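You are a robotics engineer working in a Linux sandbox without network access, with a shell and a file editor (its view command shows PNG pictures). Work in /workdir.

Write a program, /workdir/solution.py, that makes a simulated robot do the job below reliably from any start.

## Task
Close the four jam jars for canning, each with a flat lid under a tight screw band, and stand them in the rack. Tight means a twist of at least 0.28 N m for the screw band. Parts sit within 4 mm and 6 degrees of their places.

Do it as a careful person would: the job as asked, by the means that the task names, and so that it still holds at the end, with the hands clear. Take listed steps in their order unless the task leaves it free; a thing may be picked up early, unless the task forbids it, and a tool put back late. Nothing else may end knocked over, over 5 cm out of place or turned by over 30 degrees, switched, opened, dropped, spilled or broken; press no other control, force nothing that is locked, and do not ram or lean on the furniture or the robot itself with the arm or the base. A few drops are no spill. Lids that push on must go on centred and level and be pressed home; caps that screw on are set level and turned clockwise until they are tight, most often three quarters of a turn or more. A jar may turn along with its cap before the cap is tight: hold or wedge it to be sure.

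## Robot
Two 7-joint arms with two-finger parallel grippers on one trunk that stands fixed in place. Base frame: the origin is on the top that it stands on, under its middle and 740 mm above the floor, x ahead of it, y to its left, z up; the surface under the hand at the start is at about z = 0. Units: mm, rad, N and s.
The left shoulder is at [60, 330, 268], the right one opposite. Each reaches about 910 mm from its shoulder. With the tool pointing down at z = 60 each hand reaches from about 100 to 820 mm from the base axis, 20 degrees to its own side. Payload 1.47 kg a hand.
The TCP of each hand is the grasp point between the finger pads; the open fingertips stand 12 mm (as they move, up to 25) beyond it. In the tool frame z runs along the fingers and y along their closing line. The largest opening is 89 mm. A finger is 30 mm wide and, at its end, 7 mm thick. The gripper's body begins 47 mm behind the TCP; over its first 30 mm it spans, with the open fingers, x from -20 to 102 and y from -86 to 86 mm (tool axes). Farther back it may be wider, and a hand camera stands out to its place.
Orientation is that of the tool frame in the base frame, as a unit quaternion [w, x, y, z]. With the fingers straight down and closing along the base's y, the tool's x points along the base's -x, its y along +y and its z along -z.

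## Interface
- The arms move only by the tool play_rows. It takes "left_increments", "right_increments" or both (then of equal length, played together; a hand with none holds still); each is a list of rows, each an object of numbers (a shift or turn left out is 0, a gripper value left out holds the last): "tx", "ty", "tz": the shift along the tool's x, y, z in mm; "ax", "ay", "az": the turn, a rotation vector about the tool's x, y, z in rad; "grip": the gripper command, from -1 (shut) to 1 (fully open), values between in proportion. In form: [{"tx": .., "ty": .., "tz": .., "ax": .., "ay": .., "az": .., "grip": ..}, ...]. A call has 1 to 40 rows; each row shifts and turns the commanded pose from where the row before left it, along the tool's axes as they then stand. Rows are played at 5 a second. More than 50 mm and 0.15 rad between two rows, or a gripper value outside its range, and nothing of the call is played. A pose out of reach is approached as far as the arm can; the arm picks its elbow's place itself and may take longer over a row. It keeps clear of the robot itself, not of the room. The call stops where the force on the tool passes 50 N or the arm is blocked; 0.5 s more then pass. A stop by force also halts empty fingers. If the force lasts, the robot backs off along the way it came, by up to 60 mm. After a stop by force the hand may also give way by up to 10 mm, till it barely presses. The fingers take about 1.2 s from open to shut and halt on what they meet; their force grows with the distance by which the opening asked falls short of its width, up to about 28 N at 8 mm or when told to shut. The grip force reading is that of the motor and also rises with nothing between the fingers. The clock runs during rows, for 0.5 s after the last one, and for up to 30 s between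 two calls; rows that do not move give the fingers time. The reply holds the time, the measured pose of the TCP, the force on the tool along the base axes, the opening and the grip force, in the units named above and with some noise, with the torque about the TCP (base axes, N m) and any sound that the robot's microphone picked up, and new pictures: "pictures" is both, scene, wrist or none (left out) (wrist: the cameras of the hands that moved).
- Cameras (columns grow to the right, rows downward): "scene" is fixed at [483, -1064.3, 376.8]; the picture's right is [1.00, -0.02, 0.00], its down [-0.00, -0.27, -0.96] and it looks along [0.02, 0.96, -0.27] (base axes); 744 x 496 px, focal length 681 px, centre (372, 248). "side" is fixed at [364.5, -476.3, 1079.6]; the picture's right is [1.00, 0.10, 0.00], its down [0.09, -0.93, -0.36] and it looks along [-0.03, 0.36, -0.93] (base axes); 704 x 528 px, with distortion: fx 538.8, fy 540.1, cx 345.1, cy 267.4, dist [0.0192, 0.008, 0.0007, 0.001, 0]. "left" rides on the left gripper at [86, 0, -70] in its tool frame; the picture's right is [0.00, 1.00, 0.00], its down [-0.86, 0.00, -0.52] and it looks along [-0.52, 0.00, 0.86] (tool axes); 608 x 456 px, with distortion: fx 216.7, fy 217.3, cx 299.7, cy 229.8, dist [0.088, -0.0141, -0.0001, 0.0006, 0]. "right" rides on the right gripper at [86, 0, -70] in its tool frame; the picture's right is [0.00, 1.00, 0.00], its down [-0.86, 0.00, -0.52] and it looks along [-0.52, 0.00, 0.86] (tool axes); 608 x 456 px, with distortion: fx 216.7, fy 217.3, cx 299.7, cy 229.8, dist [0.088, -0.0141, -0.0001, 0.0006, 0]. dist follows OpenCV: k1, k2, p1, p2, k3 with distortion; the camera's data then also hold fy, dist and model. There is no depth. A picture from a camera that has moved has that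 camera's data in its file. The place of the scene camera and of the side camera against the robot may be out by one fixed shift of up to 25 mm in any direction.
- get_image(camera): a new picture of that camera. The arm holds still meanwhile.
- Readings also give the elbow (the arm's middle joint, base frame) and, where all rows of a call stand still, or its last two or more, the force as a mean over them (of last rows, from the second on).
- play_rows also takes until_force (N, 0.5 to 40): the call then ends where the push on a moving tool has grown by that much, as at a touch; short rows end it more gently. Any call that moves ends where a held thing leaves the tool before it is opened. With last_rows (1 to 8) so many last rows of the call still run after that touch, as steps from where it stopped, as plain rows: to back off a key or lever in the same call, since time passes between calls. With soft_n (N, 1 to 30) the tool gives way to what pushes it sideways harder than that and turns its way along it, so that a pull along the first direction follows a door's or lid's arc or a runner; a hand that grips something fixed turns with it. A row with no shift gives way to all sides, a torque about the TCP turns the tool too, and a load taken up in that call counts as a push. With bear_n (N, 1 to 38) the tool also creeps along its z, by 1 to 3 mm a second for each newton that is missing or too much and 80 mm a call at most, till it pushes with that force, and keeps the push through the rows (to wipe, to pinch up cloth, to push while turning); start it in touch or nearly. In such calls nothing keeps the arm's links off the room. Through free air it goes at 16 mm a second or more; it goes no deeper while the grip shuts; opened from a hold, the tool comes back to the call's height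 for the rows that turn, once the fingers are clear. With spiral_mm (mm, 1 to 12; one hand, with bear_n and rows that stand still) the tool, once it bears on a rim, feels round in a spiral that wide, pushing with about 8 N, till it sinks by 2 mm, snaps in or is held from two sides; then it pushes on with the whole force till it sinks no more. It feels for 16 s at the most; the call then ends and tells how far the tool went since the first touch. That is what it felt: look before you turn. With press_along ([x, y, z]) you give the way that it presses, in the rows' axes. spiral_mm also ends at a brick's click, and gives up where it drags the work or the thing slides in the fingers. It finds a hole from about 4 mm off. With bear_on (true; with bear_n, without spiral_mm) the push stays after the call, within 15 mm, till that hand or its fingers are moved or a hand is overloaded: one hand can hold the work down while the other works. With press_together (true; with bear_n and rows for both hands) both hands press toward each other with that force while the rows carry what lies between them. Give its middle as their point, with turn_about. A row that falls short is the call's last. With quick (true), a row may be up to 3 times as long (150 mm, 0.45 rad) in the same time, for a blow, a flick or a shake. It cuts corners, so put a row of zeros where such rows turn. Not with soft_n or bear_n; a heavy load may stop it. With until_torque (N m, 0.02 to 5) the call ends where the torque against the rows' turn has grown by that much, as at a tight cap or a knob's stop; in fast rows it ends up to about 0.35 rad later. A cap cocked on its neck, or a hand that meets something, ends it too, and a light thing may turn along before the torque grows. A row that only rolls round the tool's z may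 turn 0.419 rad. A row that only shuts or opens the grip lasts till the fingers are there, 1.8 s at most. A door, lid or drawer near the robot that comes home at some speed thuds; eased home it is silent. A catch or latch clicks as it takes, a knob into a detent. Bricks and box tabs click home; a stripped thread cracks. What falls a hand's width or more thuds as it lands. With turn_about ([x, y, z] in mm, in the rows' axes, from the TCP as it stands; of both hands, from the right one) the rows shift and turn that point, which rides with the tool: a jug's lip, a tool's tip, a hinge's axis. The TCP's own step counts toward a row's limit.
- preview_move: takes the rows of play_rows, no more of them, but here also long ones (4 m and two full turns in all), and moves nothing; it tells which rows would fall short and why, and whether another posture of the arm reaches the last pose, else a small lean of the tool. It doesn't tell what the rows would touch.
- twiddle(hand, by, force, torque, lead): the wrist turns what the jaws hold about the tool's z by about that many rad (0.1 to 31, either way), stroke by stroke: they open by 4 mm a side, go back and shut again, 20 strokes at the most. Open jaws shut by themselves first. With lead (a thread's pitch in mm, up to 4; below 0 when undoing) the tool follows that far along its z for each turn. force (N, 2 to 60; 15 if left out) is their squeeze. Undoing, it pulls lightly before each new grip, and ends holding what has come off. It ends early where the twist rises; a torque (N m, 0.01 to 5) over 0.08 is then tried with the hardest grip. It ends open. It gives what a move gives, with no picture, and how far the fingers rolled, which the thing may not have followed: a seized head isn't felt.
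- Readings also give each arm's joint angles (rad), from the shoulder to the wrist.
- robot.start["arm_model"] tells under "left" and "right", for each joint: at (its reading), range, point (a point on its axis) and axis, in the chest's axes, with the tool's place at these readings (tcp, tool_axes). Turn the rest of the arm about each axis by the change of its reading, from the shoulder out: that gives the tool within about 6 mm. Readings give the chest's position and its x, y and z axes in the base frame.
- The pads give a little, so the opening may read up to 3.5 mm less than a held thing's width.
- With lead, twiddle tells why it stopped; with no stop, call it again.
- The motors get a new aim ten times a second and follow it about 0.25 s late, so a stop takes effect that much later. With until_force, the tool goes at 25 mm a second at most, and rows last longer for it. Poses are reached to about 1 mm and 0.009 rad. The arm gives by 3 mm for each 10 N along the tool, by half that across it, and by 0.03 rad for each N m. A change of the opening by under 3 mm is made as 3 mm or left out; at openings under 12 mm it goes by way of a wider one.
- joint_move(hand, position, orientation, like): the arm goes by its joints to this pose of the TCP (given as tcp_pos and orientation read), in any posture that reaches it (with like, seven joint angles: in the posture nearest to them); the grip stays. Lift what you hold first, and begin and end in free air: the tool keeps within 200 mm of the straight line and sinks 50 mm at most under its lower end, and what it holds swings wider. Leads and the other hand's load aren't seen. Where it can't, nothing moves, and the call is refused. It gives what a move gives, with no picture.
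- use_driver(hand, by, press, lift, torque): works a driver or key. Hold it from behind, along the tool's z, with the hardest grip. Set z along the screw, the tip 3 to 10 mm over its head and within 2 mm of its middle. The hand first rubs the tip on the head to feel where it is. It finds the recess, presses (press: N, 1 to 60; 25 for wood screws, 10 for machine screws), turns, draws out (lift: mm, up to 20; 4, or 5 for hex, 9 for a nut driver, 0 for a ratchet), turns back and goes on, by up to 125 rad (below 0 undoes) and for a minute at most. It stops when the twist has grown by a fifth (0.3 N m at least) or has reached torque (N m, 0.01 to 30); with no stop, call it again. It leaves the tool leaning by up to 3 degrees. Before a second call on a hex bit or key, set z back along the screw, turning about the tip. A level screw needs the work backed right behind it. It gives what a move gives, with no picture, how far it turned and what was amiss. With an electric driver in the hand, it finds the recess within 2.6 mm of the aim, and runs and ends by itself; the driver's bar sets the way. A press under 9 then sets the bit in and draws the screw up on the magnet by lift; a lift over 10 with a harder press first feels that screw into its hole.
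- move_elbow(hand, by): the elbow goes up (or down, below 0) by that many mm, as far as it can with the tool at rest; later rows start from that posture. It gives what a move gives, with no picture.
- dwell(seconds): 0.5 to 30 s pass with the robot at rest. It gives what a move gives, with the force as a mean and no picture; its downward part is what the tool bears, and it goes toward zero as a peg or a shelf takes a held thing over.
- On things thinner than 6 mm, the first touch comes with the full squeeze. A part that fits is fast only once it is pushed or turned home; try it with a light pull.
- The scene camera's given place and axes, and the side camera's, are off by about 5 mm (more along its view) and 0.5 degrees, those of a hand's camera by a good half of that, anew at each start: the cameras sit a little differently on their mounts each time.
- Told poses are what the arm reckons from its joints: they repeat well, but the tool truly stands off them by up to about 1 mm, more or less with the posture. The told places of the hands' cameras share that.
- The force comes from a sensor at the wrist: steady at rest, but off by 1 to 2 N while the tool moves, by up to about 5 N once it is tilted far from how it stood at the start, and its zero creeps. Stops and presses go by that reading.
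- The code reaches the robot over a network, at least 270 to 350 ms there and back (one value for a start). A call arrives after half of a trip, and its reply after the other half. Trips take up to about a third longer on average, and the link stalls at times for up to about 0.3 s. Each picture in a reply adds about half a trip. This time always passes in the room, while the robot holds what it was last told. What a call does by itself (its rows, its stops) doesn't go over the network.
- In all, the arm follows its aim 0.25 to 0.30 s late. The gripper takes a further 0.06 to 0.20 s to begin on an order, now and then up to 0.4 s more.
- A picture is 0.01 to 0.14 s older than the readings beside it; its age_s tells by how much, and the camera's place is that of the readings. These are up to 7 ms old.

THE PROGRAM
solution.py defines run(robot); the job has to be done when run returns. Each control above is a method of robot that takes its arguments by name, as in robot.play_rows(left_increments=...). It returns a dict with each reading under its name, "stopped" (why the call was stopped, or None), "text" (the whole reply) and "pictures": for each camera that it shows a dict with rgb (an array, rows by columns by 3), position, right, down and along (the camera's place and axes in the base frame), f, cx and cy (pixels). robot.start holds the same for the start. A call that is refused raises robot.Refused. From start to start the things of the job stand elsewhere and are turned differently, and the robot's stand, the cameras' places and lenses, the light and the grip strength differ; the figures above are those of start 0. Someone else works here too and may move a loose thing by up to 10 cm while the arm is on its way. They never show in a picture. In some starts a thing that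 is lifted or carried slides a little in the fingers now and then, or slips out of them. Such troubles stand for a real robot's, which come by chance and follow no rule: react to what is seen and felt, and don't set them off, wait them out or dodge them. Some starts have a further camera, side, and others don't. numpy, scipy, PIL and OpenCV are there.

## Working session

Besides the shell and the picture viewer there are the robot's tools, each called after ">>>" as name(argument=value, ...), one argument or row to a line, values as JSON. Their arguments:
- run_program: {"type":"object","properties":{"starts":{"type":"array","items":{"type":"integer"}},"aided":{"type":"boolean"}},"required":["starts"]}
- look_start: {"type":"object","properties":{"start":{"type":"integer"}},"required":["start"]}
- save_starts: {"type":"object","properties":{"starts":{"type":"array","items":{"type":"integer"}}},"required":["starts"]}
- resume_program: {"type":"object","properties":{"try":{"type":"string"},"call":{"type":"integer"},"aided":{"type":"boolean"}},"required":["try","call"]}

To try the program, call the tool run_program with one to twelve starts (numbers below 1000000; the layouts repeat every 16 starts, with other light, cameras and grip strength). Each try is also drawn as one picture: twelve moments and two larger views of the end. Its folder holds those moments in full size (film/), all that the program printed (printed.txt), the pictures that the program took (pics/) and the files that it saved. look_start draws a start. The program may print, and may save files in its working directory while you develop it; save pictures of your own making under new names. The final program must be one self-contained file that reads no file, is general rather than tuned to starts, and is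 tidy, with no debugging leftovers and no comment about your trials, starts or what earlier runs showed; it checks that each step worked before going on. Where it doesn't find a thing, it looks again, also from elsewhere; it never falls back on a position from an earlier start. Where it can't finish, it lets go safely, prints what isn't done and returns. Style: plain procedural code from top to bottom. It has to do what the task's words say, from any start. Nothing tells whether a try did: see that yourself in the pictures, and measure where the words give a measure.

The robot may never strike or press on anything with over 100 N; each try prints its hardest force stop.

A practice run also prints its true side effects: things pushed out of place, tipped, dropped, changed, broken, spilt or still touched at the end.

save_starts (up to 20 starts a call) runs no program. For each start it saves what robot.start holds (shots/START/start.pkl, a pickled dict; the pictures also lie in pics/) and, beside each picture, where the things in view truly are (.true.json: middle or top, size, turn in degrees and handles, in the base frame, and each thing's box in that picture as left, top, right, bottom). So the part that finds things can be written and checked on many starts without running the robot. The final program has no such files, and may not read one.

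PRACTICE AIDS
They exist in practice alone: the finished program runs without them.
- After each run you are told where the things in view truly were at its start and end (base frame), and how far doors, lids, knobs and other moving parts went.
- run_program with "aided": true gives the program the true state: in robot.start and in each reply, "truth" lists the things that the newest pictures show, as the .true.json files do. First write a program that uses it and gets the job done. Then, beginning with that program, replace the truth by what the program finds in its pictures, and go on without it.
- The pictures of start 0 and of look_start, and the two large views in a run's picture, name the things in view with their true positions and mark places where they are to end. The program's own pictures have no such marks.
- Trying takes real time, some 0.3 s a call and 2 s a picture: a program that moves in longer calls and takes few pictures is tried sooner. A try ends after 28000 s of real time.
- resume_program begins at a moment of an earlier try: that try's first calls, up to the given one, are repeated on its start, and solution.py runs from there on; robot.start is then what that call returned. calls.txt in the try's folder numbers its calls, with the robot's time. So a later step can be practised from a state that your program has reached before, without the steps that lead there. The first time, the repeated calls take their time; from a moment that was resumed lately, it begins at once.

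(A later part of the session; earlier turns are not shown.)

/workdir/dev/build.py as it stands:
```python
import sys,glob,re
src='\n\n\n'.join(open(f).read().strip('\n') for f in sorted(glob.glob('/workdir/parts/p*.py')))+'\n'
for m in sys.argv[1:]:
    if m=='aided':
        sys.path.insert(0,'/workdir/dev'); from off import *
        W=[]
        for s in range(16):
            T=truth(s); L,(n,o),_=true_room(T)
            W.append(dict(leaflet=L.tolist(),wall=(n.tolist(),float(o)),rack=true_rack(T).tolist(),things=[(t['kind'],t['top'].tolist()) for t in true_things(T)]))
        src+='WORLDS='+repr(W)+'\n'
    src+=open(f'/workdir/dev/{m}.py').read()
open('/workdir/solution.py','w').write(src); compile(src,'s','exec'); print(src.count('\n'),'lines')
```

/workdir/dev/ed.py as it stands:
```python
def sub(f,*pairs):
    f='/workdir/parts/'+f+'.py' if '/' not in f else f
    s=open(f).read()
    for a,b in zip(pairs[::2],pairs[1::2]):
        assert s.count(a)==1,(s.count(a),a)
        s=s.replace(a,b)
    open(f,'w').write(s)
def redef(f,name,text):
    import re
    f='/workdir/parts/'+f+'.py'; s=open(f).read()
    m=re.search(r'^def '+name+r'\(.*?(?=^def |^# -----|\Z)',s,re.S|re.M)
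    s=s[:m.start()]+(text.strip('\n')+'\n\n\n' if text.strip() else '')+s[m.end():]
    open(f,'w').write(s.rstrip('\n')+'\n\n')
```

>>> run_program(
  starts=[0,1,2,3,4,5,6,7],
  aided=true,
)

```text
start 0: the program ran to its end; ended at 347 s after 193 calls; force stops 0; side effects: jam lid2 is still touched; picture: runs/007_start0/film.png
truly, at the start (base frame, mm): canning rack middle [431.0, -119.0, 27.0], turned 115.0 degrees; strawberry jam jar middle [252.0, 3.0, 38.0], turned 153.0 degrees; flat lid middle [182.0, 98.0, 22.0], turned -45.0 degrees; strawberry jam jar middle [619.0, -222.0, 38.0], turned 120.0 degrees; flat lid middle [592.0, -313.0, 22.0], turned -45.0 degrees; strawberry jam jar middle [308.0, 97.0, 38.0], turned 130.0 degrees; flat lid middle [115.0, 30.0, 22.0], turned -45.0 degrees; strawberry jam jar middle [283.0, -345.0, 38.0], turned -98.0 degrees; flat lid middle [525.0, -381.0, 22.0], turned -45.0 degrees; screw band middle [72.0, 197.0, 7.0], turned 164.0 degrees; screw band middle [815.0, -259.0, 7.0], turned -96.0 degrees; screw band middle [186.0, -224.0, 7.0], turned -51.0 degrees; screw band middle [595.0, -415.0, 7.0], turned 139.0 degrees; leaflet middle [643.0, 9.0, 133.0], turned -48.0 degrees
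truly, at the end (base frame, mm): canning rack middle [431.0, -119.0, 27.0], turned 115.0 degrees; strawberry jam jar middle [252.0, 3.0, 38.0], turned 153.0 degrees; flat lid middle [182.0, 98.0, 22.0], turned -45.0 degrees; strawberry jam jar middle [491.0, -140.0, 46.0], turned -27.0 degrees; flat lid middle [281.0, -345.0, 116.0], turned -50.0 degrees; strawberry jam jar middle [308.0, 97.0, 38.0], turned 130.0 degrees; flat lid middle [115.0, 30.0, 22.0], turned -45.0 degrees; strawberry jam jar middle [282.0, -345.0, 38.0], turned -98.0 degrees; flat lid middle [491.0, -139.0, 84.0], turned 170.0 degrees; screw band middle [72.0, 197.0, 7.0], turned 164.0 degrees; screw band middle [815.0, -259.0, 7.0], turned -96.0 degrees; screw band middle [186.0, -224.0, 7.0], turned -51.0 degrees; screw band middle [491.0, -140.0, 81.0], turned 155.0 degrees

start 1: the program ran to its end; ended at 292 s after 148 calls; force stops 0; side effects: none; picture: runs/007_start1/film.png
truly, at the start (base frame, mm): canning rack middle [398.0, 79.0, 27.0], turned -179.0 degrees; strawberry jam jar middle [226.0, -135.0, 38.0], turned 156.0 degrees; flat lid middle [110.0, 48.0, 22.0], turned 0.0 degrees; strawberry jam jar middle [611.0, 171.0, 38.0], turned -77.0 degrees; flat lid middle [690.0, 48.0, 22.0], turned 0.0 degrees; strawberry jam jar middle [354.0, -151.0, 38.0], turned 11.0 degrees; flat lid middle [110.0, -48.0, 22.0], turned 0.0 degrees; strawberry jam jar middle [589.0, -85.0, 38.0], turned 78.0 degrees; flat lid middle [690.0, -48.0, 22.0], turned 0.0 degrees; screw band middle [-2.0, 206.0, 7.0], turned -167.0 degrees; screw band middle [839.0, 33.0, 7.0], turned 169.0 degrees; screw band middle [221.0, -19.0, 7.0], turned 56.0 degrees; screw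 band middle [800.0, -108.0, 7.0], turned -1.0 degrees; leaflet middle [418.0, 339.0, 133.0], turned 2.0 degrees
truly, at the end (base frame, mm): canning rack middle [398.0, 79.0, 27.0], turned -179.0 degrees; strawberry jam jar middle [226.0, -135.0, 38.0], turned 156.0 degrees; flat lid middle [226.0, -135.0, 76.0], turned -75.0 degrees; strawberry jam jar middle [443.0, 125.0, 46.0], turned 63.0 degrees; flat lid middle [442.0, 124.0, 84.0], turned -158.0 degrees; strawberry jam jar middle [354.0, -151.0, 38.0], turned 11.0 degrees; flat lid middle [110.0, -48.0, 22.0], turned 0.0 degrees; strawberry jam jar middle [589.0, -85.0, 38.0], turned 78.0 degrees; flat lid middle [690.0, -48.0, 22.0], turned 0.0 degrees; screw band middle [-2.0, 206.0, 7.0], turned -167.0 degrees; screw band middle [839.0, 33.0, 7.0], turned 169.0 degrees; screw band middle [443.0, 125.0, 81.0], turned 76.0 degrees; screw band middle [800.0, -108.0, 7.0], turned -1.0 degrees; leaflet middle [418.0, 339.0, 133.0], turned 2.0 degrees

start 2: the program ran to its end; ended at 114 s after 66 calls; force stops 0; side effects: none; picture: runs/007_start2/film.png
truly, at the start (base frame, mm): canning rack middle [356.0, 42.0, 27.0], turned 131.0 degrees; strawberry jam jar middle [750.0, 346.0, 38.0], turned -159.0 degrees; flat lid middle [592.0, 313.0, 22.0], turned -135.0 degrees; strawberry jam jar middle [285.0, 284.0, 38.0], turned 55.0 degrees; flat lid middle [182.0, -98.0, 22.0], turned -135.0 degrees; strawberry jam jar middle [447.0, 329.0, 38.0], turned 33.0 degrees; flat lid middle [525.0, 381.0, 22.0], turned -135.0 degrees; strawberry jam jar middle [167.0, 222.0, 38.0], turned -122.0 degrees; flat lid middle [115.0, -30.0, 22.0], turned -135.0 degrees; screw band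 middle [401.0, 200.0, 7.0], turned -58.0 degrees; screw band middle [240.0, -176.0, 7.0], turned -144.0 degrees; screw band middle [627.0, 494.0, 7.0], turned 34.0 degrees; screw band middle [1.0, -213.0, 7.0], turned -173.0 degrees; leaflet middle [639.0, -46.0, 133.0], turned -129.0 degrees
truly, at the end (base frame, mm): canning rack middle [356.0, 42.0, 27.0], turned 131.0 degrees; strawberry jam jar middle [750.0, 346.0, 38.0], turned -159.0 degrees; flat lid middle [592.0, 313.0, 22.0], turned -135.0 degrees; strawberry jam jar middle [285.0, 284.0, 38.0], turned 55.0 degrees; flat lid middle [182.0, -98.0, 22.0], turned -135.0 degrees; strawberry jam jar middle [447.0, 329.0, 38.0], turned 33.0 degrees; flat lid middle [525.0, 381.0, 22.0], turned -135.0 degrees; strawberry jam jar middle [167.0, 222.0, 38.0], turned -122.0 degrees; flat lid middle [115.0, -30.0, 22.0], turned -135.0 degrees; screw band middle [401.0, 200.0, 7.0], turned -58.0 degrees; screw band middle [240.0, -176.0, 7.0], turned -144.0 degrees; screw band middle [627.0, 494.0, 7.0], turned 34.0 degrees; screw band middle [1.0, -213.0, 7.0], turned -173.0 degrees

start 3: the program ran to its end; ended at 834 s after 430 calls; force stops 0; side effects: none; picture: runs/007_start3/film.png
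truly, at the start (base frame, mm): canning rack middle [380.0, -202.0, 27.0], turned 47.0 degrees; strawberry jam jar middle [217.0, 112.0, 38.0], turned 47.0 degrees; flat lid middle [182.0, 27.0, 22.0], turned -45.0 degrees; strawberry jam jar middle [301.0, -372.0, 38.0], turned 166.0 degrees; flat lid middle [592.0, -383.0, 22.0], turned -45.0 degrees; strawberry jam jar middle [-57.0, -145.0, 38.0], turned -137.0 degrees; flat lid middle [115.0, -41.0, 22.0], turned -45.0 degrees; strawberry jam jar middle [483.0, -346.0, 38.0], turned 15.0 degrees; flat lid middle [525.0, -451.0, 22.0], turned -45.0 degrees; screw band middle [71.0, 176.0, 7.0], turned -52.0 degrees; screw band middle [464.0, -521.0, 7.0], turned 45.0 degrees; screw band middle [141.0, -219.0, 7.0], turned -74.0 degrees; screw band middle [613.0, -527.0, 7.0], turned 174.0 degrees; leaflet middle [524.0, 41.0, 133.0], turned -48.0 degrees
truly, at the end (base frame, mm): canning rack middle [380.0, -202.0, 27.0], turned 47.0 degrees; strawberry jam jar middle [378.0, -138.0, 46.0], turned -128.0 degrees; flat lid middle [318.0, -205.0, 84.0], turned 122.0 degrees; strawberry jam jar middle [382.0, -267.0, 46.0], turned 11.0 degrees; flat lid middle [443.0, -201.0, 84.0], turned 154.0 degrees; strawberry jam jar middle [444.0, -201.0, 46.0], turned -93.0 degrees; flat lid middle [378.0, -139.0, 84.0], turned 141.0 degrees; strawberry jam jar middle [317.0, -205.0, 46.0], turned -159.0 degrees; flat lid middle [382.0, -267.0, 84.0], turned 152.0 degrees; screw band middle [317.0, -205.0, 81.0], turned 83.0 degrees; screw band middle [382.0, -267.0, 81.0], turned -55.0 degrees; screw band middle [378.0, -138.0, 81.0], turned -29.0 degrees; screw band middle [444.0, -201.0, 81.0], turned 121.0 degrees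; leaflet middle [524.0, 41.0, 133.0], turned -48.0 degrees

start 4: the program ran to its end; ended at 274 s after 139 calls; force stops 0; side effects: jam band3 is still touched; picture: runs/007_start4/film.png
truly, at the start (base frame, mm): canning rack middle [387.0, 2.0, 27.0], turned 70.0 degrees; strawberry jam jar middle [210.0, 68.0, 38.0], turned 113.0 degrees; flat lid middle [110.0, 48.0, 22.0], turned 0.0 degrees; strawberry jam jar middle [574.0, 42.0, 38.0], turned 17.0 degrees; flat lid middle [690.0, 48.0, 22.0], turned 0.0 degrees; strawberry jam jar middle [94.0, -192.0, 38.0], turned -96.0 degrees; flat lid middle [110.0, -48.0, 22.0], turned 0.0 degrees; strawberry jam jar middle [605.0, -89.0, 38.0], turned -88.0 degrees; flat lid middle [690.0, -48.0, 22.0], turned 0.0 degrees; screw band middle [17.0, -96.0, 7.0], turned -99.0 degrees; screw band middle [763.0, 179.0, 7.0], turned 174.0 degrees; screw band middle [246.0, -204.0, 7.0], turned 133.0 degrees; screw band middle [807.0, -62.0, 7.0], turned -2.0 degrees; leaflet middle [441.0, 308.0, 133.0], turned -13.0 degrees
truly, at the end (base frame, mm): canning rack middle [387.0, 2.0, 27.0], turned 70.0 degrees; strawberry jam jar middle [210.0, 68.0, 38.0], turned 113.0 degrees; flat lid middle [540.0, -60.0, 231.0], turned 167.0 degrees; strawberry jam jar middle [574.0, 42.0, 38.0], turned 17.0 degrees; flat lid middle [690.0, 48.0, 22.0], turned 0.0 degrees; strawberry jam jar middle [541.0, -60.0, 193.0], turned 120.0 degrees; flat lid middle [110.0, -48.0, 22.0], turned 0.0 degrees; strawberry jam jar middle [605.0, -89.0, 38.0], turned -88.0 degrees; flat lid middle [690.0, -48.0, 22.0], turned 0.0 degrees; screw band middle [17.0, -96.0, 7.0], turned -99.0 degrees; screw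 band middle [763.0, 179.0, 7.0], turned 174.0 degrees; screw band middle [541.0, -60.0, 228.0], turned 64.0 degrees; screw band middle [807.0, -62.0, 7.0], turned -2.0 degrees; leaflet middle [441.0, 308.0, 133.0], turned -13.0 degrees

start 5: the program ran to its end; ended at 645 s after 315 calls; force stops 0; side effects: jam band1 is still touched; picture: runs/007_start5/film.png
truly, at the start (base frame, mm): canning rack middle [298.0, -126.0, 27.0], turned -37.0 degrees; strawberry jam jar middle [274.0, 163.0, 38.0], turned 56.0 degrees; flat lid middle [182.0, 98.0, 22.0], turned -45.0 degrees; strawberry jam jar middle [447.0, -54.0, 38.0], turned -122.0 degrees; flat lid middle [592.0, -313.0, 22.0], turned -45.0 degrees; strawberry jam jar middle [80.0, 121.0, 38.0], turned -156.0 degrees; flat lid middle [115.0, 30.0, 22.0], turned -45.0 degrees; strawberry jam jar middle [484.0, -216.0, 38.0], turned 88.0 degrees; flat lid middle [525.0, -381.0, 22.0], turned -45.0 degrees; screw band middle [360.0, 26.0, 7.0], turned 26.0 degrees; screw band middle [708.0, -342.0, 7.0], turned 7.0 degrees; screw band middle [249.0, 326.0, 7.0], turned 135.0 degrees; screw band middle [607.0, -499.0, 7.0], turned 171.0 degrees; leaflet middle [553.0, 131.0, 133.0], turned -52.0 degrees
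truly, at the end (base frame, mm): canning rack middle [298.0, -126.0, 27.0], turned -37.0 degrees; strawberry jam jar middle [362.0, -117.0, 46.0], turned 142.0 degrees; flat lid middle [360.0, -61.0, 281.0], turned 75.0 degrees; strawberry jam jar middle [360.0, -61.0, 243.0], turned 78.0 degrees; flat lid middle [362.0, -117.0, 84.0], turned 77.0 degrees; strawberry jam jar middle [308.0, -189.0, 46.0], turned -39.0 degrees; flat lid middle [115.0, 30.0, 22.0], turned -45.0 degrees; strawberry jam jar middle [484.0, -216.0, 38.0], turned 88.0 degrees; flat lid middle [307.0, -189.0, 84.0], turned 111.0 degrees; screw band middle [360.0, -61.0, 279.0], turned 15.0 degrees; screw band middle [362.0, -117.0, 81.0], turned -77.0 degrees; screw band middle [249.0, 326.0, 7.0], turned 135.0 degrees; screw band middle [308.0, -189.0, 81.0], turned 127.0 degrees; leaflet middle [553.0, 131.0, 133.0], turned -52.0 degrees

start 6: the program ran to its end; ended at 304 s after 151 calls; force stops 0; side effects: jam band3 is still touched; picture: runs/007_start6/film.png
truly, at the start (base frame, mm): canning rack middle [287.0, 60.0, 27.0], turned 154.0 degrees; strawberry jam jar middle [688.0, 380.0, 38.0], turned -164.0 degrees; flat lid middle [522.0, 242.0, 22.0], turned -135.0 degrees; strawberry jam jar middle [196.0, -115.0, 38.0], turned -2.0 degrees; flat lid middle [112.0, -168.0, 22.0], turned -135.0 degrees; strawberry jam jar middle [372.0, 257.0, 38.0], turned -102.0 degrees; flat lid middle [454.0, 310.0, 22.0], turned -135.0 degrees; strawberry jam jar middle [-95.0, -195.0, 38.0], turned -146.0 degrees; flat lid middle [44.0, -100.0, 22.0], turned -135.0 degrees; screw band middle [595.0, 144.0, 7.0], turned -54.0 degrees; screw band middle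 [236.0, -306.0, 7.0], turned 157.0 degrees; screw band middle [484.0, 407.0, 7.0], turned 69.0 degrees; screw band middle [145.0, -229.0, 7.0], turned -4.0 degrees; leaflet middle [548.0, -164.0, 133.0], turned -137.0 degrees
truly, at the end (base frame, mm): canning rack middle [287.0, 60.0, 27.0], turned 154.0 degrees; strawberry jam jar middle [688.0, 380.0, 38.0], turned -164.0 degrees; flat lid middle [480.0, 120.0, 282.0], turned 15.0 degrees; strawberry jam jar middle [196.0, -115.0, 38.0], turned -2.0 degrees; flat lid middle [112.0, -168.0, 22.0], turned -135.0 degrees; strawberry jam jar middle [372.0, 257.0, 38.0], turned -102.0 degrees; flat lid middle [454.0, 310.0, 22.0], turned -135.0 degrees; strawberry jam jar middle [480.0, 120.0, 245.0], turned 27.0 degrees; flat lid middle [44.0, -100.0, 22.0], turned -135.0 degrees; screw band middle [595.0, 144.0, 7.0], turned -54.0 degrees; screw band middle [236.0, -306.0, 7.0], turned 157.0 degrees; screw band middle [480.0, 120.0, 280.0], turned -109.0 degrees; screw band middle [145.0, -229.0, 7.0], turned -4.0 degrees; leaflet middle [548.0, -164.0, 133.0], turned -137.0 degrees

start 7: the program ran to its end; ended at 425 s after 215 calls; force stops 0; side effects: jam band4 is still touched; picture: runs/007_start7/film.png
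truly, at the start (base frame, mm): canning rack middle [353.0, -150.0, 27.0], turned -34.0 degrees; strawberry jam jar middle [236.0, 136.0, 38.0], turned 122.0 degrees; flat lid middle [182.0, 27.0, 22.0], turned -45.0 degrees; strawberry jam jar middle [572.0, -272.0, 38.0], turned -25.0 degrees; flat lid middle [592.0, -383.0, 22.0], turned -45.0 degrees; strawberry jam jar middle [279.0, -339.0, 38.0], turned 25.0 degrees; flat lid middle [115.0, -41.0, 22.0], turned -45.0 degrees; strawberry jam jar middle [449.0, -362.0, 38.0], turned 173.0 degrees; flat lid middle [525.0, -451.0, 22.0], turned -45.0 degrees; screw band middle [95.0, 180.0, 7.0], turned 36.0 degrees; screw band middle [674.0, -422.0, 7.0], turned 104.0 degrees; screw band middle [147.0, -247.0, 7.0], turned -151.0 degrees; screw band middle [678.0, -562.0, 7.0], turned -150.0 degrees; leaflet middle [667.0, -54.0, 133.0], turned -46.0 degrees
truly, at the end (base frame, mm): canning rack middle [353.0, -150.0, 27.0], turned -34.0 degrees; strawberry jam jar middle [236.0, 136.0, 38.0], turned 122.0 degrees; flat lid middle [182.0, 27.0, 22.0], turned -45.0 degrees; strawberry jam jar middle [366.0, -213.0, 46.0], turned 141.0 degrees; flat lid middle [419.0, -122.0, 232.0], turned -171.0 degrees; strawberry jam jar middle [419.0, -122.0, 194.0], turned -132.0 degrees; flat lid middle [115.0, -41.0, 22.0], turned -45.0 degrees; strawberry jam jar middle [449.0, -362.0, 38.0], turned 173.0 degrees; flat lid middle [366.0, -214.0, 84.0], turned 129.0 degrees; screw band middle [95.0, 180.0, 7.0], turned 36.0 degrees; screw band middle [366.0, -213.0, 81.0], turned 61.0 degrees; screw band middle [147.0, -247.0, 7.0], turned -151.0 degrees; screw band middle [419.0, -122.0, 229.0], turned -166.0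 degrees; leaflet middle [667.0, -54.0, 133.0], turned -46.0 degrees
```

```bash
cd /workdir; for s in 0 1 2 4 5 6 7; do echo "== $s"; grep -B7 -m1 TROUBLE runs/007_start$s/printed.txt | cut -c1-230; grep END runs/007_start$s/printed.txt; done; grep -h "REFUSED\|PREVIEW\|QERR\|MOVED" runs/007*/printed.txt | cut -c1-260
```

```text
== 0
      held lid [ 0.7 -0.2 18.9] 0 believed [-0.3 -0.  16.5]
      true jar [ 282. -345.   38.] 0 -98.0 [0.0, 76.0]
  [187] r play_ x4 t=336.9 p=[282.4, -344.6, 134.9] yaw=52 F=[0.0, 0.1, 0.3] Tz=0.01 w=51.9  
  [188] r play_ x7 force5 t=339.2 p=[282.4, -344.9, 104.1] yaw=52 F=[0.1, 0.1, 0.2] Tz=0.01 w=51.9  
  [189] r play_ x11 force3.5 t=341.5 p=[282.9, -345.3, 97.3] yaw=52 F=[0.4, -0.2, 1.0] Tz=0.01 w=51.9 stopped in row 7 (right hand): F; the commanded pose now lies on the row's line, as far along as the tool got 
   lower [ 282.  -345.    78.3] -> 2.5
  [190] r play_ x2 t=342.7 p=[281.5, -345.0, 135.7] yaw=52 F=[0.3, 0.0, 0.3] Tz=0.01 w=51.9  
TROUBLE in put_lid the lid does not go down into its place
END real 484
== 1
  [139] joint_move r REFUSED it found no way there; nothing moved [ -1. 202. 135.] [1.09, 0.18, 0.58, 2.31, 0.05, 0.3, 2.81]
  [140] r joint t=282.6 p=[225.7, -25.1, 205.0] yaw=-6 F=[0.2, 0.4, -0.3] Tz=0.02 w=76.0  
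  [141] joint_move r REFUSED it found no way there; nothing moved [ -1. 202. 135.] [1.09, 0.18, 0.58, 2.31, 0.05, 0.3, 2.81]
  [142] r joint t=285.1 p=[115.2, -25.4, 255.5] yaw=-6 F=[0.0, 0.3, -0.3] Tz=0.01 w=76.0  
  [143] joint_move r REFUSED it found no way there; nothing moved [ -1. 202. 135.] [1.09, 0.18, 0.58, 2.31, 0.05, 0.3, 2.81]
  [144] r joint t=287.6 p=[161.1, -68.9, 239.7] yaw=-48 F=[0.0, 0.4, -0.2] Tz=0.02 w=76.0  
  [145] joint_move r REFUSED it found no way there; nothing moved [ -1. 202. 135.] [1.09, 0.18, 0.58, 2.31, 0.05, 0.3, 2.81]
TROUBLE in take the right hand cannot get at the place
END real 374
== 2
  [57] PREVIEW right hand would fall short: row 1, 2 (row 1: the arm would meet the other arm; short by 87.0 mm and 0.0 rad; another posture of the arm reaches the last pose)
  [58] r joint t=104.7 p=[170.2, 219.1, 250.0] yaw=-46 F=[0.4, -0.4, 0.1] Tz=0.0 w=76.0  
  [59] r joint t=106.3 p=[170.8, 220.8, 200.2] yaw=-18 F=[0.2, -0.7, -0.1] Tz=-0.03 w=76.0  
  [60] PREVIEW right hand would fall short: row 1, 2 (row 1: the arm would meet the other arm; short by 82.0 mm and 0.0 rad; another posture of the arm reaches the last pose)
  [61] r joint t=108.2 p=[252.6, 164.1, 239.7] yaw=-9 F=[0.1, -0.1, -0.1] Tz=0.0 w=76.0  
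  [62] r joint t=109.9 p=[170.3, 220.8, 200.5] yaw=-18 F=[0.3, -0.8, -0.2] Tz=-0.03 w=76.0  
  [63] PREVIEW right hand would fall short: row 1, 2 (row 1: the arm would meet the other arm; short by 84.0 mm and 0.0 rad; another posture of the arm reaches the last pose)
TROUBLE in take the right hand cannot get at the place
END real 98
== 4
  [131] l dwell t=261.6 p=[541.1, -60.0, 244.8] yaw=76 F=[0.01, 1.59, 0.23] Tz=-0.19 w=59.6  
  [132] l play_ grip0.71 t=263.1 p=[541.1, -60.3, 245.0] yaw=76 F=[-0.08, 0.95, 0.1] Tz=0.02 w=76.0  
  [133] l play_ x1 t=264.1 p=[541.1, -60.3, 245.0] yaw=77 F=[-0.2, 0.5, 0.3] Tz=0.02 w=76.0  
  [134] l play_ grip-1.00 t=266.3 p=[541.1, -60.3, 244.8] yaw=77 F=[-0.16, 0.63, 0.5] Tz=0.09 w=60.0  
   -> twist_home 0.0
  [135] r play_ grip1.00 t=267.9 p=[540.2, -68.3, 190.9] yaw=-94 F=[1.06, -2.08, -5.86] Tz=0.16 w=88.4  
  [136] r play_ x6 t=270.0 p=[533.3, -142.9, 203.0] yaw=-94 F=[1.2, -2.7, -5.5] Tz=0.2 w=88.4  
TROUBLE in tighten the band bore only 0.00 N m
END real 336
== 5
  [307] r dwell t=632.6 p=[360.0, -60.8, 296.7] yaw=174 F=[-0.04, 1.11, -0.14] Tz=-0.31 w=60.5  
  [308] r play_ grip0.71 t=634.1 p=[360.0, -60.8, 296.7] yaw=175 F=[-0.05, 0.62, -0.38] Tz=0.01 w=75.7  
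  [309] r play_ x1 t=635.1 p=[360.0, -60.8, 296.6] yaw=176 F=[-0.1, 0.7, -0.1] Tz=0.01 w=75.7  
  [310] r play_ grip-1.00 t=637.3 p=[360.0, -60.8, 296.6] yaw=176 F=[-0.02, 0.61, -0.06] Tz=0.04 w=60.5  
   -> twist_home 0.0
  [311] l play_ grip1.00 t=639.0 p=[352.0, -63.1, 239.9] yaw=-165 F=[-0.4, 0.61, 0.08] Tz=-0.09 w=88.8  
  [312] l play_ x5 t=640.9 p=[280.2, -81.0, 253.2] yaw=-165 F=[-0.4, 0.8, 0.8] Tz=-0.11 w=88.8  
TROUBLE in tighten the band bore only 0.00 N m
END real 960
== 6
  [143] l dwell t=291.3 p=[480.2, 120.3, 296.7] yaw=105 F=[0.39, 1.14, 0.35] Tz=-0.38 w=59.7  
  [144] l play_ grip0.71 t=292.7 p=[480.2, 120.3, 296.6] yaw=105 F=[0.18, 0.14, 0.25] Tz=0.0 w=76.0  
  [145] l play_ x1 t=293.8 p=[480.2, 120.3, 296.5] yaw=107 F=[0.3, -0.1, 0.1] Tz=0.0 w=76.0  
  [146] l play_ grip-1.00 t=296.0 p=[480.2, 120.4, 297.0] yaw=107 F=[0.13, 0.02, 0.45] Tz=0.01 w=60.1  
   -> twist_home 0.0
  [147] r play_ grip1.00 t=297.6 p=[472.9, 120.9, 241.8] yaw=167 F=[-0.92, -0.01, -0.12] Tz=0.04 w=88.5  
  [148] r play_ x6 t=299.7 p=[400.5, 135.4, 255.4] yaw=167 F=[-0.1, 0.1, 0.8] Tz=-0.02 w=88.5  
TROUBLE in tighten the band bore only 0.00 N m
END real 383
== 7
  [207] r dwell t=411.8 p=[419.4, -121.2, 245.6] yaw=161 F=[0.0, -0.11, -0.24] Tz=-0.27 w=59.7  
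  [208] r play_ grip0.71 t=413.3 p=[419.4, -121.2, 245.5] yaw=162 F=[0.05, -0.39, -0.27] Tz=0.0 w=75.9  
  [209] r play_ x1 t=414.4 p=[419.4, -121.2, 246.7] yaw=164 F=[0.0, -0.5, -0.4] Tz=0.0 w=75.9  
  [210] r play_ grip-1.00 t=416.6 p=[419.5, -121.3, 246.4] yaw=164 F=[-0.1, -0.84, -0.3] Tz=0.01 w=60.0  
   -> twist_home 0.0
  [211] l play_ grip1.00 t=418.3 p=[411.6, -122.6, 190.6] yaw=-174 F=[0.09, 0.01, -1.11] Tz=0.05 w=88.8  
  [212] l play_ x6 t=420.4 p=[337.3, -127.7, 203.0] yaw=-174 F=[0.0, -0.3, 0.2] Tz=0.05 w=88.8  
TROUBLE in tighten the band bore only 0.00 N m
END real 645
  [29] r joint t=57.6 p=[559.4, -219.9, 330.2] yaw=144 F=[0.0, -0.1, 0.0] Tz=0.0 w=88.9  {'QERR': [0.08, -0.0, -0.08, 0.0, 0.01, 0.0, -0.01]}
  [33] r joint t=66.6 p=[560.3, -220.3, 329.5] yaw=-120 F=[-0.2, 0.0, -0.2] Tz=0.01 w=88.9  {'QERR': [0.08, -0.0, -0.09, 0.0, 0.01, -0.0, -0.0]}
  [82] r joint t=164.5 p=[419.8, 0.1, 298.1] yaw=174 F=[0.1, -0.5, -2.0] Tz=0.0 w=60.1  {'QERR': [-0.16, 0.0, 0.16, -0.0, 0.0, 0.0, 0.0]}
  [88] r joint t=175.4 p=[420.0, -0.0, 298.6] yaw=174 F=[-0.3, -0.1, -2.3] Tz=0.0 w=60.1  {'QERR': [-0.16, 0.0, 0.16, -0.0, 0.0, 0.0, 0.0]}
  [8] l joint t=20.7 p=[560.1, 219.9, 330.1] yaw=-12 F=[-0.2, -0.4, 0.0] Tz=0.0 w=88.8  {'QERR': [-0.11, -0.0, 0.12, 0.0, -0.01, -0.0, 0.01]}
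  [16] l joint t=34.5 p=[398.0, 79.3, 149.4] yaw=10 F=[-0.2, -0.5, 0.0] Tz=0.0 w=88.8  {'QERR': [-0.1, -0.0, 0.1, 0.0, 0.01, -0.0, -0.0]}
  [18] l joint t=37.9 p=[397.8, 79.2, 150.2] yaw=98 F=[-0.4, -0.2, 0.2] Tz=0.0 w=88.8  {'QERR': [-0.16, -0.0, 0.16, -0.0, 0.01, 0.0, -0.01]}
  [27] r joint t=56.6 p=[560.7, -220.4, 329.7] yaw=144 F=[-0.3, 0.0, -0.1] Tz=0.0 w=88.8  {'QERR': [0.09, 0.0, -0.1, -0.01, 0.01, 0.01, -0.01]}
  [31] r joint t=65.3 p=[559.8, -220.4, 329.6] yaw=-119 F=[0.1, -0.2, -0.1] Tz=0.0 w=88.8  {'QERR': [0.1, -0.0, -0.11, 0.0, 0.02, -0.0, -0.01]}
  [139] joint_move r REFUSED it found no way there; nothing moved [ -1. 202. 135.] [1.09, 0.18, 0.58, 2.31, 0.05, 0.3, 2.81]
  [141] joint_move r REFUSED it found no way there; nothing moved [ -1. 202. 135.] [1.09, 0.18, 0.58, 2.31, 0.05, 0.3, 2.81]
  [143] joint_move r REFUSED it found no way there; nothing moved [ -1. 202. 135.] [1.09, 0.18, 0.58, 2.31, 0.05, 0.3, 2.81]
  [145] joint_move r REFUSED it found no way there; nothing moved [ -1. 202. 135.] [1.09, 0.18, 0.58, 2.31, 0.05, 0.3, 2.81]
  [18] l joint t=34.5 p=[560.4, 220.5, 329.6] yaw=-144 F=[-0.1, -0.1, -0.1] Tz=0.0 w=88.7  {'QERR': [-0.15, 0.0, 0.16, -0.0, -0.02, 0.0, 0.01]}
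  [22] l joint t=40.2 p=[356.0, 42.0, 149.9] yaw=-90 F=[0.0, -0.1, 0.0] Tz=-0.01 w=88.7  {'QERR': [-0.09, -0.0, 0.09, 0.0, 0.01, -0.0, -0.01]}
  [24] l joint t=43.5 p=[356.3, 42.0, 150.4] yaw=2 F=[0.1, -0.1, 0.3] Tz=-0.01 w=88.7  {'QERR': [-0.18, -0.0, 0.18, 0.0, 0.02, -0.0, -0.01]}
  [26] l joint t=46.8 p=[356.2, 42.0, 150.3] yaw=90 F=[-0.2, -0.3, 0.0] Tz=-0.01 w=88.7  {'QERR': [-0.08, -0.0, 0.08, -0.0, 0.0, 0.0, -0.0]}
  [40] r joint t=76.8 p=[355.7, 42.1, 149.8] yaw=97 F=[0.0, -0.1, 0.1] Tz=0.0 w=88.7  {'QERR': [-0.15, -0.0, 0.15, 0.0, -0.03, -0.0, 0.02]}
  [42] r joint t=80.2 p=[356.2, 42.2, 149.7] yaw=-174 F=[0.2, 0.0, -0.1] Tz=0.0 w=88.7  {'QERR': [-0.12, 0.0, 0.12, -0.0, -0.02, 0.0, 0.02]}
  [52] PREVIEW right hand would fall short: row 1, 2 (row 1: the arm would meet the other arm; short by 87.0 mm and 0.0 rad; another posture of the arm reaches the last pose)
  [54] PREVIEW right hand would fall short: row 1, 2 (row 1: the arm would meet the other arm; short by 88.0 mm and 0.0 rad; another posture of the arm reaches the last pose)
  [57] PREVIEW right hand would fall short: row 1, 2 (row 1: the arm would meet the other arm; short by 87.0 mm and 0.0 rad; another posture of the arm reaches the last pose)
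  [60] PREVIEW right hand would fall short: row 1, 2 (row 1: the arm would meet the other arm; short by 82.0 mm and 0.0 rad; another posture of the arm reaches the last pose)
  [63] PREVIEW right hand would fall short: row 1, 2 (row 1: the arm would meet the other arm; short by 84.0 mm and 0.0 rad; another posture of the arm reaches the last pose)
  [32] r joint t=65.4 p=[560.4, -219.8, 330.0] yaw=-119 F=[-0.3, 0.0, 0.5] Tz=0.0 w=88.8  {'QERR': [0.09, 0.0, -0.09, -0.0, 0.01, -0.0, -0.01]}
  [264] r joint t=512.6 p=[510.0, -388.1, 135.0] yaw=123 F=[-0.4, -1.7, 0.4] Tz=0.0 w=60.5  {'QERR': [0.18, 0.0, -0.18, 0.0, 0.02, -0.0, -0.01]}
  [367] l joint t=711.9 p=[300.4, -28.7, 135.4] yaw=-56 F=[0.3, -0.1, -0.1] Tz=0.0 w=75.6  {'QERR': [-0.11, -0.0, 0.11, -0.0, -0.0, 0.01, 0.01]}
  [8] l joint t=20.4 p=[560.4, 220.3, 329.9] yaw=-12 F=[-0.2, -0.1, -0.3] Tz=0.0 w=88.8  {'QERR': [-0.1, 0.0, 0.11, 0.0, -0.01, -0.0, 0.01]}
  [30] r joint t=60.6 p=[560.1, -219.6, 329.7] yaw=12 F=[0.0, -0.1, 0.1] Tz=0.0 w=88.8  {'QERR': [0.11, 0.0, -0.11, 0.0, 0.01, -0.0, -0.0]}
  [36] r joint t=70.4 p=[387.3, 2.1, 149.7] yaw=-0 F=[-0.3, 0.0, -0.1] Tz=-0.01 w=88.8  {'QERR': [-0.11, 0.0, 0.11, -0.0, -0.01, 0.0, 0.0]}
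  [40] r joint t=77.0 p=[387.2, 2.1, 149.9] yaw=180 F=[-0.1, 0.3, 0.0] Tz=0.0 w=88.8  {'QERR': [-0.11, 0.0, 0.11, 0.0, -0.01, -0.0, 0.01]}
  [45] r joint t=88.2 p=[93.0, -187.4, 199.8] yaw=-76 F=[-0.7, 2.2, 0.9] Tz=0.02 w=76.0  {'QERR': [-0.08, -0.0, 0.07, -0.0, 0.04, -0.01, -0.05]}
  [31] r joint t=62.0 p=[560.5, -220.0, 329.6] yaw=13 F=[0.0, -0.3, 0.1] Tz=0.0 w=88.8  {'QERR': [0.13, 0.0, -0.14, -0.0, 0.02, 0.0, -0.01]}
  [64] r joint t=130.8 p=[525.7, -380.1, 134.5] yaw=35 F=[0.2, 0.1, 0.1] Tz=-0.01 w=69.5  {'QERR': [0.1, 0.01, -0.1, -0.01, 0.01, 0.01, -0.01]}
  [238] r joint t=491.9 p=[181.9, 98.0, 134.9] yaw=74 F=[0.4, 0.7, -0.1] Tz=0.0 w=69.9  {'QERR': [-0.21, -0.0, 0.21, 0.0, -0.01, -0.0, 0.01]}
  [36] r joint t=67.7 p=[287.3, 60.2, 149.7] yaw=-75 F=[-0.1, 0.1, 0.1] Tz=0.0 w=88.9  {'QERR': [-0.11, 0.0, 0.11, -0.0, -0.01, 0.0, 0.0]}
  [38] r joint t=71.0 p=[287.1, 60.3, 149.5] yaw=14 F=[-0.2, 0.1, 0.1] Tz=0.0 w=88.9  {'QERR': [-0.16, 0.0, 0.16, 0.0, -0.01, -0.0, 0.01]}
  [40] r joint t=74.3 p=[286.8, 59.8, 150.2] yaw=106 F=[0.0, 0.2, -0.1] Tz=0.0 w=88.9  {'QERR': [-0.22, -0.0, 0.22, 0.0, -0.01, 0.0, 0.01]}
  [42] r joint t=77.6 p=[286.9, 59.7, 149.9] yaw=-165 F=[-0.4, 0.1, -0.3] Tz=0.0 w=88.9  {'QERR': [-0.27, -0.0, 0.27, 0.0, -0.01, -0.0, 0.01]}
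  [72] l joint t=142.3 p=[522.3, 242.7, 135.6] yaw=-39 F=[0.2, -0.2, 0.2] Tz=0.0 w=69.8  {'QERR': [-0.12, 0.0, 0.11, -0.0, -0.02, 0.0, 0.01]}
  [79] l joint t=155.9 p=[438.2, 102.4, 135.0] yaw=-31 F=[0.2, -0.3, -0.2] Tz=0.0 w=52.6  {'QERR': [-0.16, 0.0, 0.16, -0.0, -0.01, 0.0, 0.0]}
  [89] l joint t=171.6 p=[485.0, 405.3, 135.2] yaw=52 F=[0.1, 0.1, -0.1] Tz=0.0 w=75.7  {'QERR': [0.21, 0.0, -0.21, -0.0, 0.0, -0.0, 0.0]}
  [109] l joint t=220.4 p=[480.1, 120.0, 298.1] yaw=105 F=[-0.1, 0.1, -2.3] Tz=-0.01 w=60.1  {'QERR': [-0.11, 0.0, 0.11, -0.0, 0.0, 0.0, -0.01]}
  [115] l joint t=231.3 p=[480.0, 120.2, 298.1] yaw=105 F=[-0.2, -0.2, -2.3] Tz=-0.01 w=60.1  {'QERR': [-0.11, 0.0, 0.11, -0.0, 0.0, 0.0, -0.01]}
  [32] r joint t=66.0 p=[560.4, -220.3, 329.7] yaw=-120 F=[-0.1, -0.1, -0.2] Tz=0.0 w=88.8  {'QERR': [0.09, 0.0, -0.09, -0.01, 0.01, 0.01, -0.0]}
```

```bash
cd /workdir
sed -n '/^PUT_LID/,$p' runs/007_start4/printed.txt | sed 's/; the commanded.*//; s/stopped in row/STOP/; s/ play_//; s/(left hand)//' | cut -c1-170 | head -72; grep -m1 -o "torque against.*" runs/007_start4/calls.txt; grep -m3 "until_torque" runs/007_start4/calls.txt | cut -c1-400
```

```text
PUT_LID right jar[ 360. -210.   76.] (real 123)
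  [69] r joint t=137.8 p=[313.3, -229.7, 134.6] yaw=22 F=[-0.4, 0.1, 0.3] Tz=-0.01 w=52.4  
  [71] picture p022 right
      held lid [ 1.  -0.4 19.6] 0 believed [ 0.1  0.  17.2]
      true jar [ 360. -210.   38.] 0 -81.0 [0.0, 76.0]
  [72] r x4 t=140.3 p=[360.2, -209.8, 134.5] yaw=22 F=[-0.1, 0.3, 0.3] Tz=-0.01 w=52.4  
  [73] r x7 force5 t=142.5 p=[359.7, -210.1, 104.4] yaw=22 F=[0.0, 0.3, 0.5] Tz=-0.01 w=52.4  
  [74] r x11 force3.5 t=145.0 p=[360.2, -209.9, 96.9] yaw=22 F=[-0.2, 0.5, 0.6] Tz=-0.01 w=52.4 STOP 8 (right hand): F
   lower [ 360.  -210.    78.3] -> 1.4
  [75] r grip0.57 t=146.8 p=[360.2, -209.9, 96.9] yaw=22 F=[-0.18, 0.55, 0.06] Tz=-0.01 w=70.4  
  [76] r x3 t=148.3 p=[359.5, -210.0, 155.0] yaw=22 F=[0.3, 0.3, 0.0] Tz=-0.01 w=70.4  
  [77] picture p023 right
      true lid [ 360. -210.   76.] 0 -34.0 [74.0, 78.0]
      true jar [ 360. -210.   38.] 0 -81.0 [0.0, 76.0]
TAKE left band[ 246.  -204.    14.5] 0.0 (real 138)
  [78] l grip0.71 t=150.7 p=[289.2, 351.8, 419.6] yaw=6 F=[-0.08, 0.36, 0.26] Tz=0.0 w=76.0  
  [79] r joint t=152.9 p=[235.2, -478.4, 420.5] yaw=-40 F=[0.3, 0.2, 0.4] Tz=-0.01 w=70.4  
  [80] l joint t=156.0 p=[548.4, 123.9, 240.6] yaw=-9 F=[-0.6, 0.1, 0.1] Tz=0.01 w=76.0  
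  [81] l joint t=157.9 p=[245.8, -203.6, 134.9] yaw=-43 F=[-0.1, 0.2, 0.1] Tz=0.01 w=76.0  
  [83] picture p024 left
      true band [ 246. -204.    7.] 0 133.0 [0.0, 15.0]
  [84] l x3 force6 t=163.5 p=[245.8, -203.4, 57.0] yaw=-43 F=[0.1, 0.5, 0.2] Tz=0.01 w=76.0  
  [85] l x9 force6 t=166.1 p=[246.1, -204.0, 22.6] yaw=-43 F=[-0.1, 0.6, 0.1] Tz=0.01 w=76.0  
  [86] l grip-1.00 t=168.3 p=[246.0, -203.7, 22.2] yaw=-43 F=[-0.13, 0.7, 0.32] Tz=0.02 w=60.4  
  [87] l x6 t=170.3 p=[245.6, -203.5, 134.5] yaw=-43 F=[-0.5, 0.6, 0.1] Tz=0.01 w=60.4  
RUN_BAND_DOWN left jar[ 360.  -210.    78.3] (real 156)
  [88] l dwell t=171.8 p=[245.7, -203.6, 134.6] yaw=-43 F=[-0.22, 0.66, 0.13] Tz=0.0 w=60.4  
  [89] l joint t=174.4 p=[328.0, -247.9, 135.1] yaw=50 F=[-0.3, 0.4, 0.2] Tz=0.01 w=60.4  
  [91] picture p025 left
      true lid [ 360. -210.   76.] 0 -34.0 [74.0, 78.0]
      true jar [ 360. -210.   38.] 0 -81.0 [0.0, 76.0]
      held band [ 0.7 -0.6 15.1] 0 believed [0.2 0.  7.7]
  [92] l x4 t=176.9 p=[360.0, -209.6, 135.1] yaw=50 F=[-0.3, 0.6, -0.3] Tz=0.02 w=60.4  
  [93] l x7 force5 t=179.2 p=[360.0, -210.4, 102.0] yaw=50 F=[-0.4, 0.5, -0.2] Tz=0.01 w=60.4  
  [94] l x11 force3.5 t=181.5 p=[359.5, -210.1, 93.5] yaw=50 F=[-0.2, 1.0, 0.8] Tz=0.02 w=60.4 STOP 7 : F
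   lower [ 360.  -210.    85.5] -> 0.3
  [95] l x1 t=182.6 p=[359.6, -210.2, 93.5] yaw=50 F=[-1.2, 2.4, 3.8] Tz=0.02 w=60.4  
  [96] l x24 torque0.2 t=188.3 p=[359.5, -210.1, 90.6] yaw=134 F=[-0.3, 0.8, 2.9] Tz=0.05 w=60.4  
  [97] l x4 t=190.0 p=[359.9, -209.3, 98.2] yaw=135 F=[-0.1, 0.7, -2.7] Tz=0.01 w=60.4  
  [98] l dwell t=191.3 p=[359.9, -209.4, 98.0] yaw=135 F=[-0.08, 0.67, -2.56] Tz=0.01 w=60.4  
  [99] l x6 t=193.4 p=[359.8, -209.9, 200.6] yaw=135 F=[0.1, 0.5, -2.2] Tz=0.01 w=60.4  
TIGHTEN left (real 194)
  [100] r grip1.00 t=195.0 p=[235.6, -478.1, 420.0] yaw=-40 F=[0.05, 0.1, 0.16] Tz=-0.01 w=88.8  
  [101] l joint t=201.4 p=[540.4, -60.0, 248.0] yaw=76 F=[-0.1, 0.4, -2.1] Tz=0.01 w=60.4  
  [102] r joint t=204.1 p=[535.4, -141.1, 204.0] yaw=-93 F=[0.9, -2.8, -5.4] Tz=0.14 w=88.8  
  [105] picture p026 left
      held lid [ 0.6 -0.6 14.7] 0 believed [0.2 0.  7.7]
      held jar [ 0.6 -0.6 52.7] 0 believed [0.2 0.  7.7]
      held band [ 0.6 -0.6 14.7] 0 believed [0.2 0.  7.7]
  [106] l dwell t=206.6 p=[540.4, -59.8, 247.7] yaw=75 F=[-0.14, 0.5, -2.0] Tz=0.01 w=60.4  
  [107] l dwell t=208.0 p=[540.4, -59.8, 247.7] yaw=75 F=[-0.12, 0.54, -2.04] Tz=0.01 w=60.4  
  [108] r x16 force6 t=212.0 p=[539.8, -68.0, 191.2] yaw=-93 F=[0.9, -2.3, -5.3] Tz=0.14 w=88.8  
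  [109] r grip-1.00 t=214.4 p=[539.6, -68.1, 191.1] yaw=-93 F=[1.16, -2.44, -5.24] Tz=0.16 w=57.6  
TWIST_HOME left 0.01 (real 225)
  [110] l x40 torque0.13 t=226.8 p=[540.1, -59.3, 246.8] yaw=-50 F=[-0.1, 2.0, -5.3] Tz=0.07 w=60.4  
  [111] l x40 torque0.13 t=231.7 p=[539.8, -60.4, 246.6] yaw=-110 F=[-0.4, 1.2, -2.9] Tz=-0.21 w=60.4 STOP 21 : the torque grew by the amount asked
  [112] l dwell t=233.1 p=[540.2, -59.9, 246.6] yaw=-110 F=[-0.95, 0.04, -2.52] Tz=-0.23 w=60.4  
  [113] l dwell t=234.4 p=[540.1, -60.1, 246.3] yaw=-110 F=[-1.02, -0.66, -2.1] Tz=-0.23 w=60.4  
  [114] l grip0.71 t=235.8 p=[540.1, -60.1, 246.3] yaw=-109 F=[-0.37, 0.26, -0.27] Tz=0.01 w=75.6  
  [115] l x11 t=238.9 p=[540.3, -60.1, 246.2] yaw=76 F=[0.3, 0.7, 0.0] Tz=0.02 w=75.6  
  [116] l grip-1.00 t=240.8 p=[540.2, -60.2, 245.9] yaw=76 F=[-0.22, 0.63, 0.58] Tz=0.02 w=59.6  
  [117] l x40 torque0.13 t=242.0 p=[540.4, -60.0, 245.5] yaw=75 F=[-0.4, 1.0, 0.4] Tz=-0.12 w=59.6 STOP 2 : the torque grew by the amount asked
  [118] l dwell t=243.3 p=[540.5, -60.0, 245.6] yaw=75 F=[-0.28, 0.89, 0.53] Tz=-0.06 w=59.6  
  [119] l dwell t=244.7 p=[540.5, -60.0, 245.6] yaw=75 F=[-0.36, 0.82, 0.57] Tz=-0.2 w=59.6  
  [120] l grip0.71 t=246.1 p=[540.5, -60.0, 245.6] yaw=75 F=[-0.26, 0.66, 0.26] Tz=0.02 w=76.0  
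  [121] l x1 t=247.2 p=[540.4, -60.0, 245.7] yaw=76 F=[0.0, 0.7, 0.2] Tz=0.01 w=76.0  
  [122] l grip-1.00 t=249.3 p=[540.5, -60.0, 245.6] yaw=76 F=[-0.04, 0.65, 0.26] Tz=-0.06 w=59.6  
  [123] l x40 torque0.13 t=250.5 p=[540.8, -59.8, 245.2] yaw=75 F=[-0.1, 0.8, 0.3] Tz=-0.11 w=59.6 STOP 2 : the torque grew by the amount asked
  [124] l dwell t=251.8 p=[540.8, -59.8, 245.2] yaw=75 F=[-0.07, 1.0, 0.17] Tz=-0.19 w=59.6  
  [125] l dwell t=253.2 p=[540.8, -59.8, 245.2] yaw=75 F=[-0.15, 1.01, 0.19] Tz=-0.08 w=59.6  
  [126] l grip0.71 t=254.6 p=[540.8, -60.0, 245.4] yaw=76 F=[-0.05, 0.68, -0.02] Tz=0.01 w=76.0  
  [127] l x1 t=255.6 p=[540.8, -60.0, 245.3] yaw=77 F=[-0.2, 0.7, 0.0] Tz=0.01 w=76.0  
```

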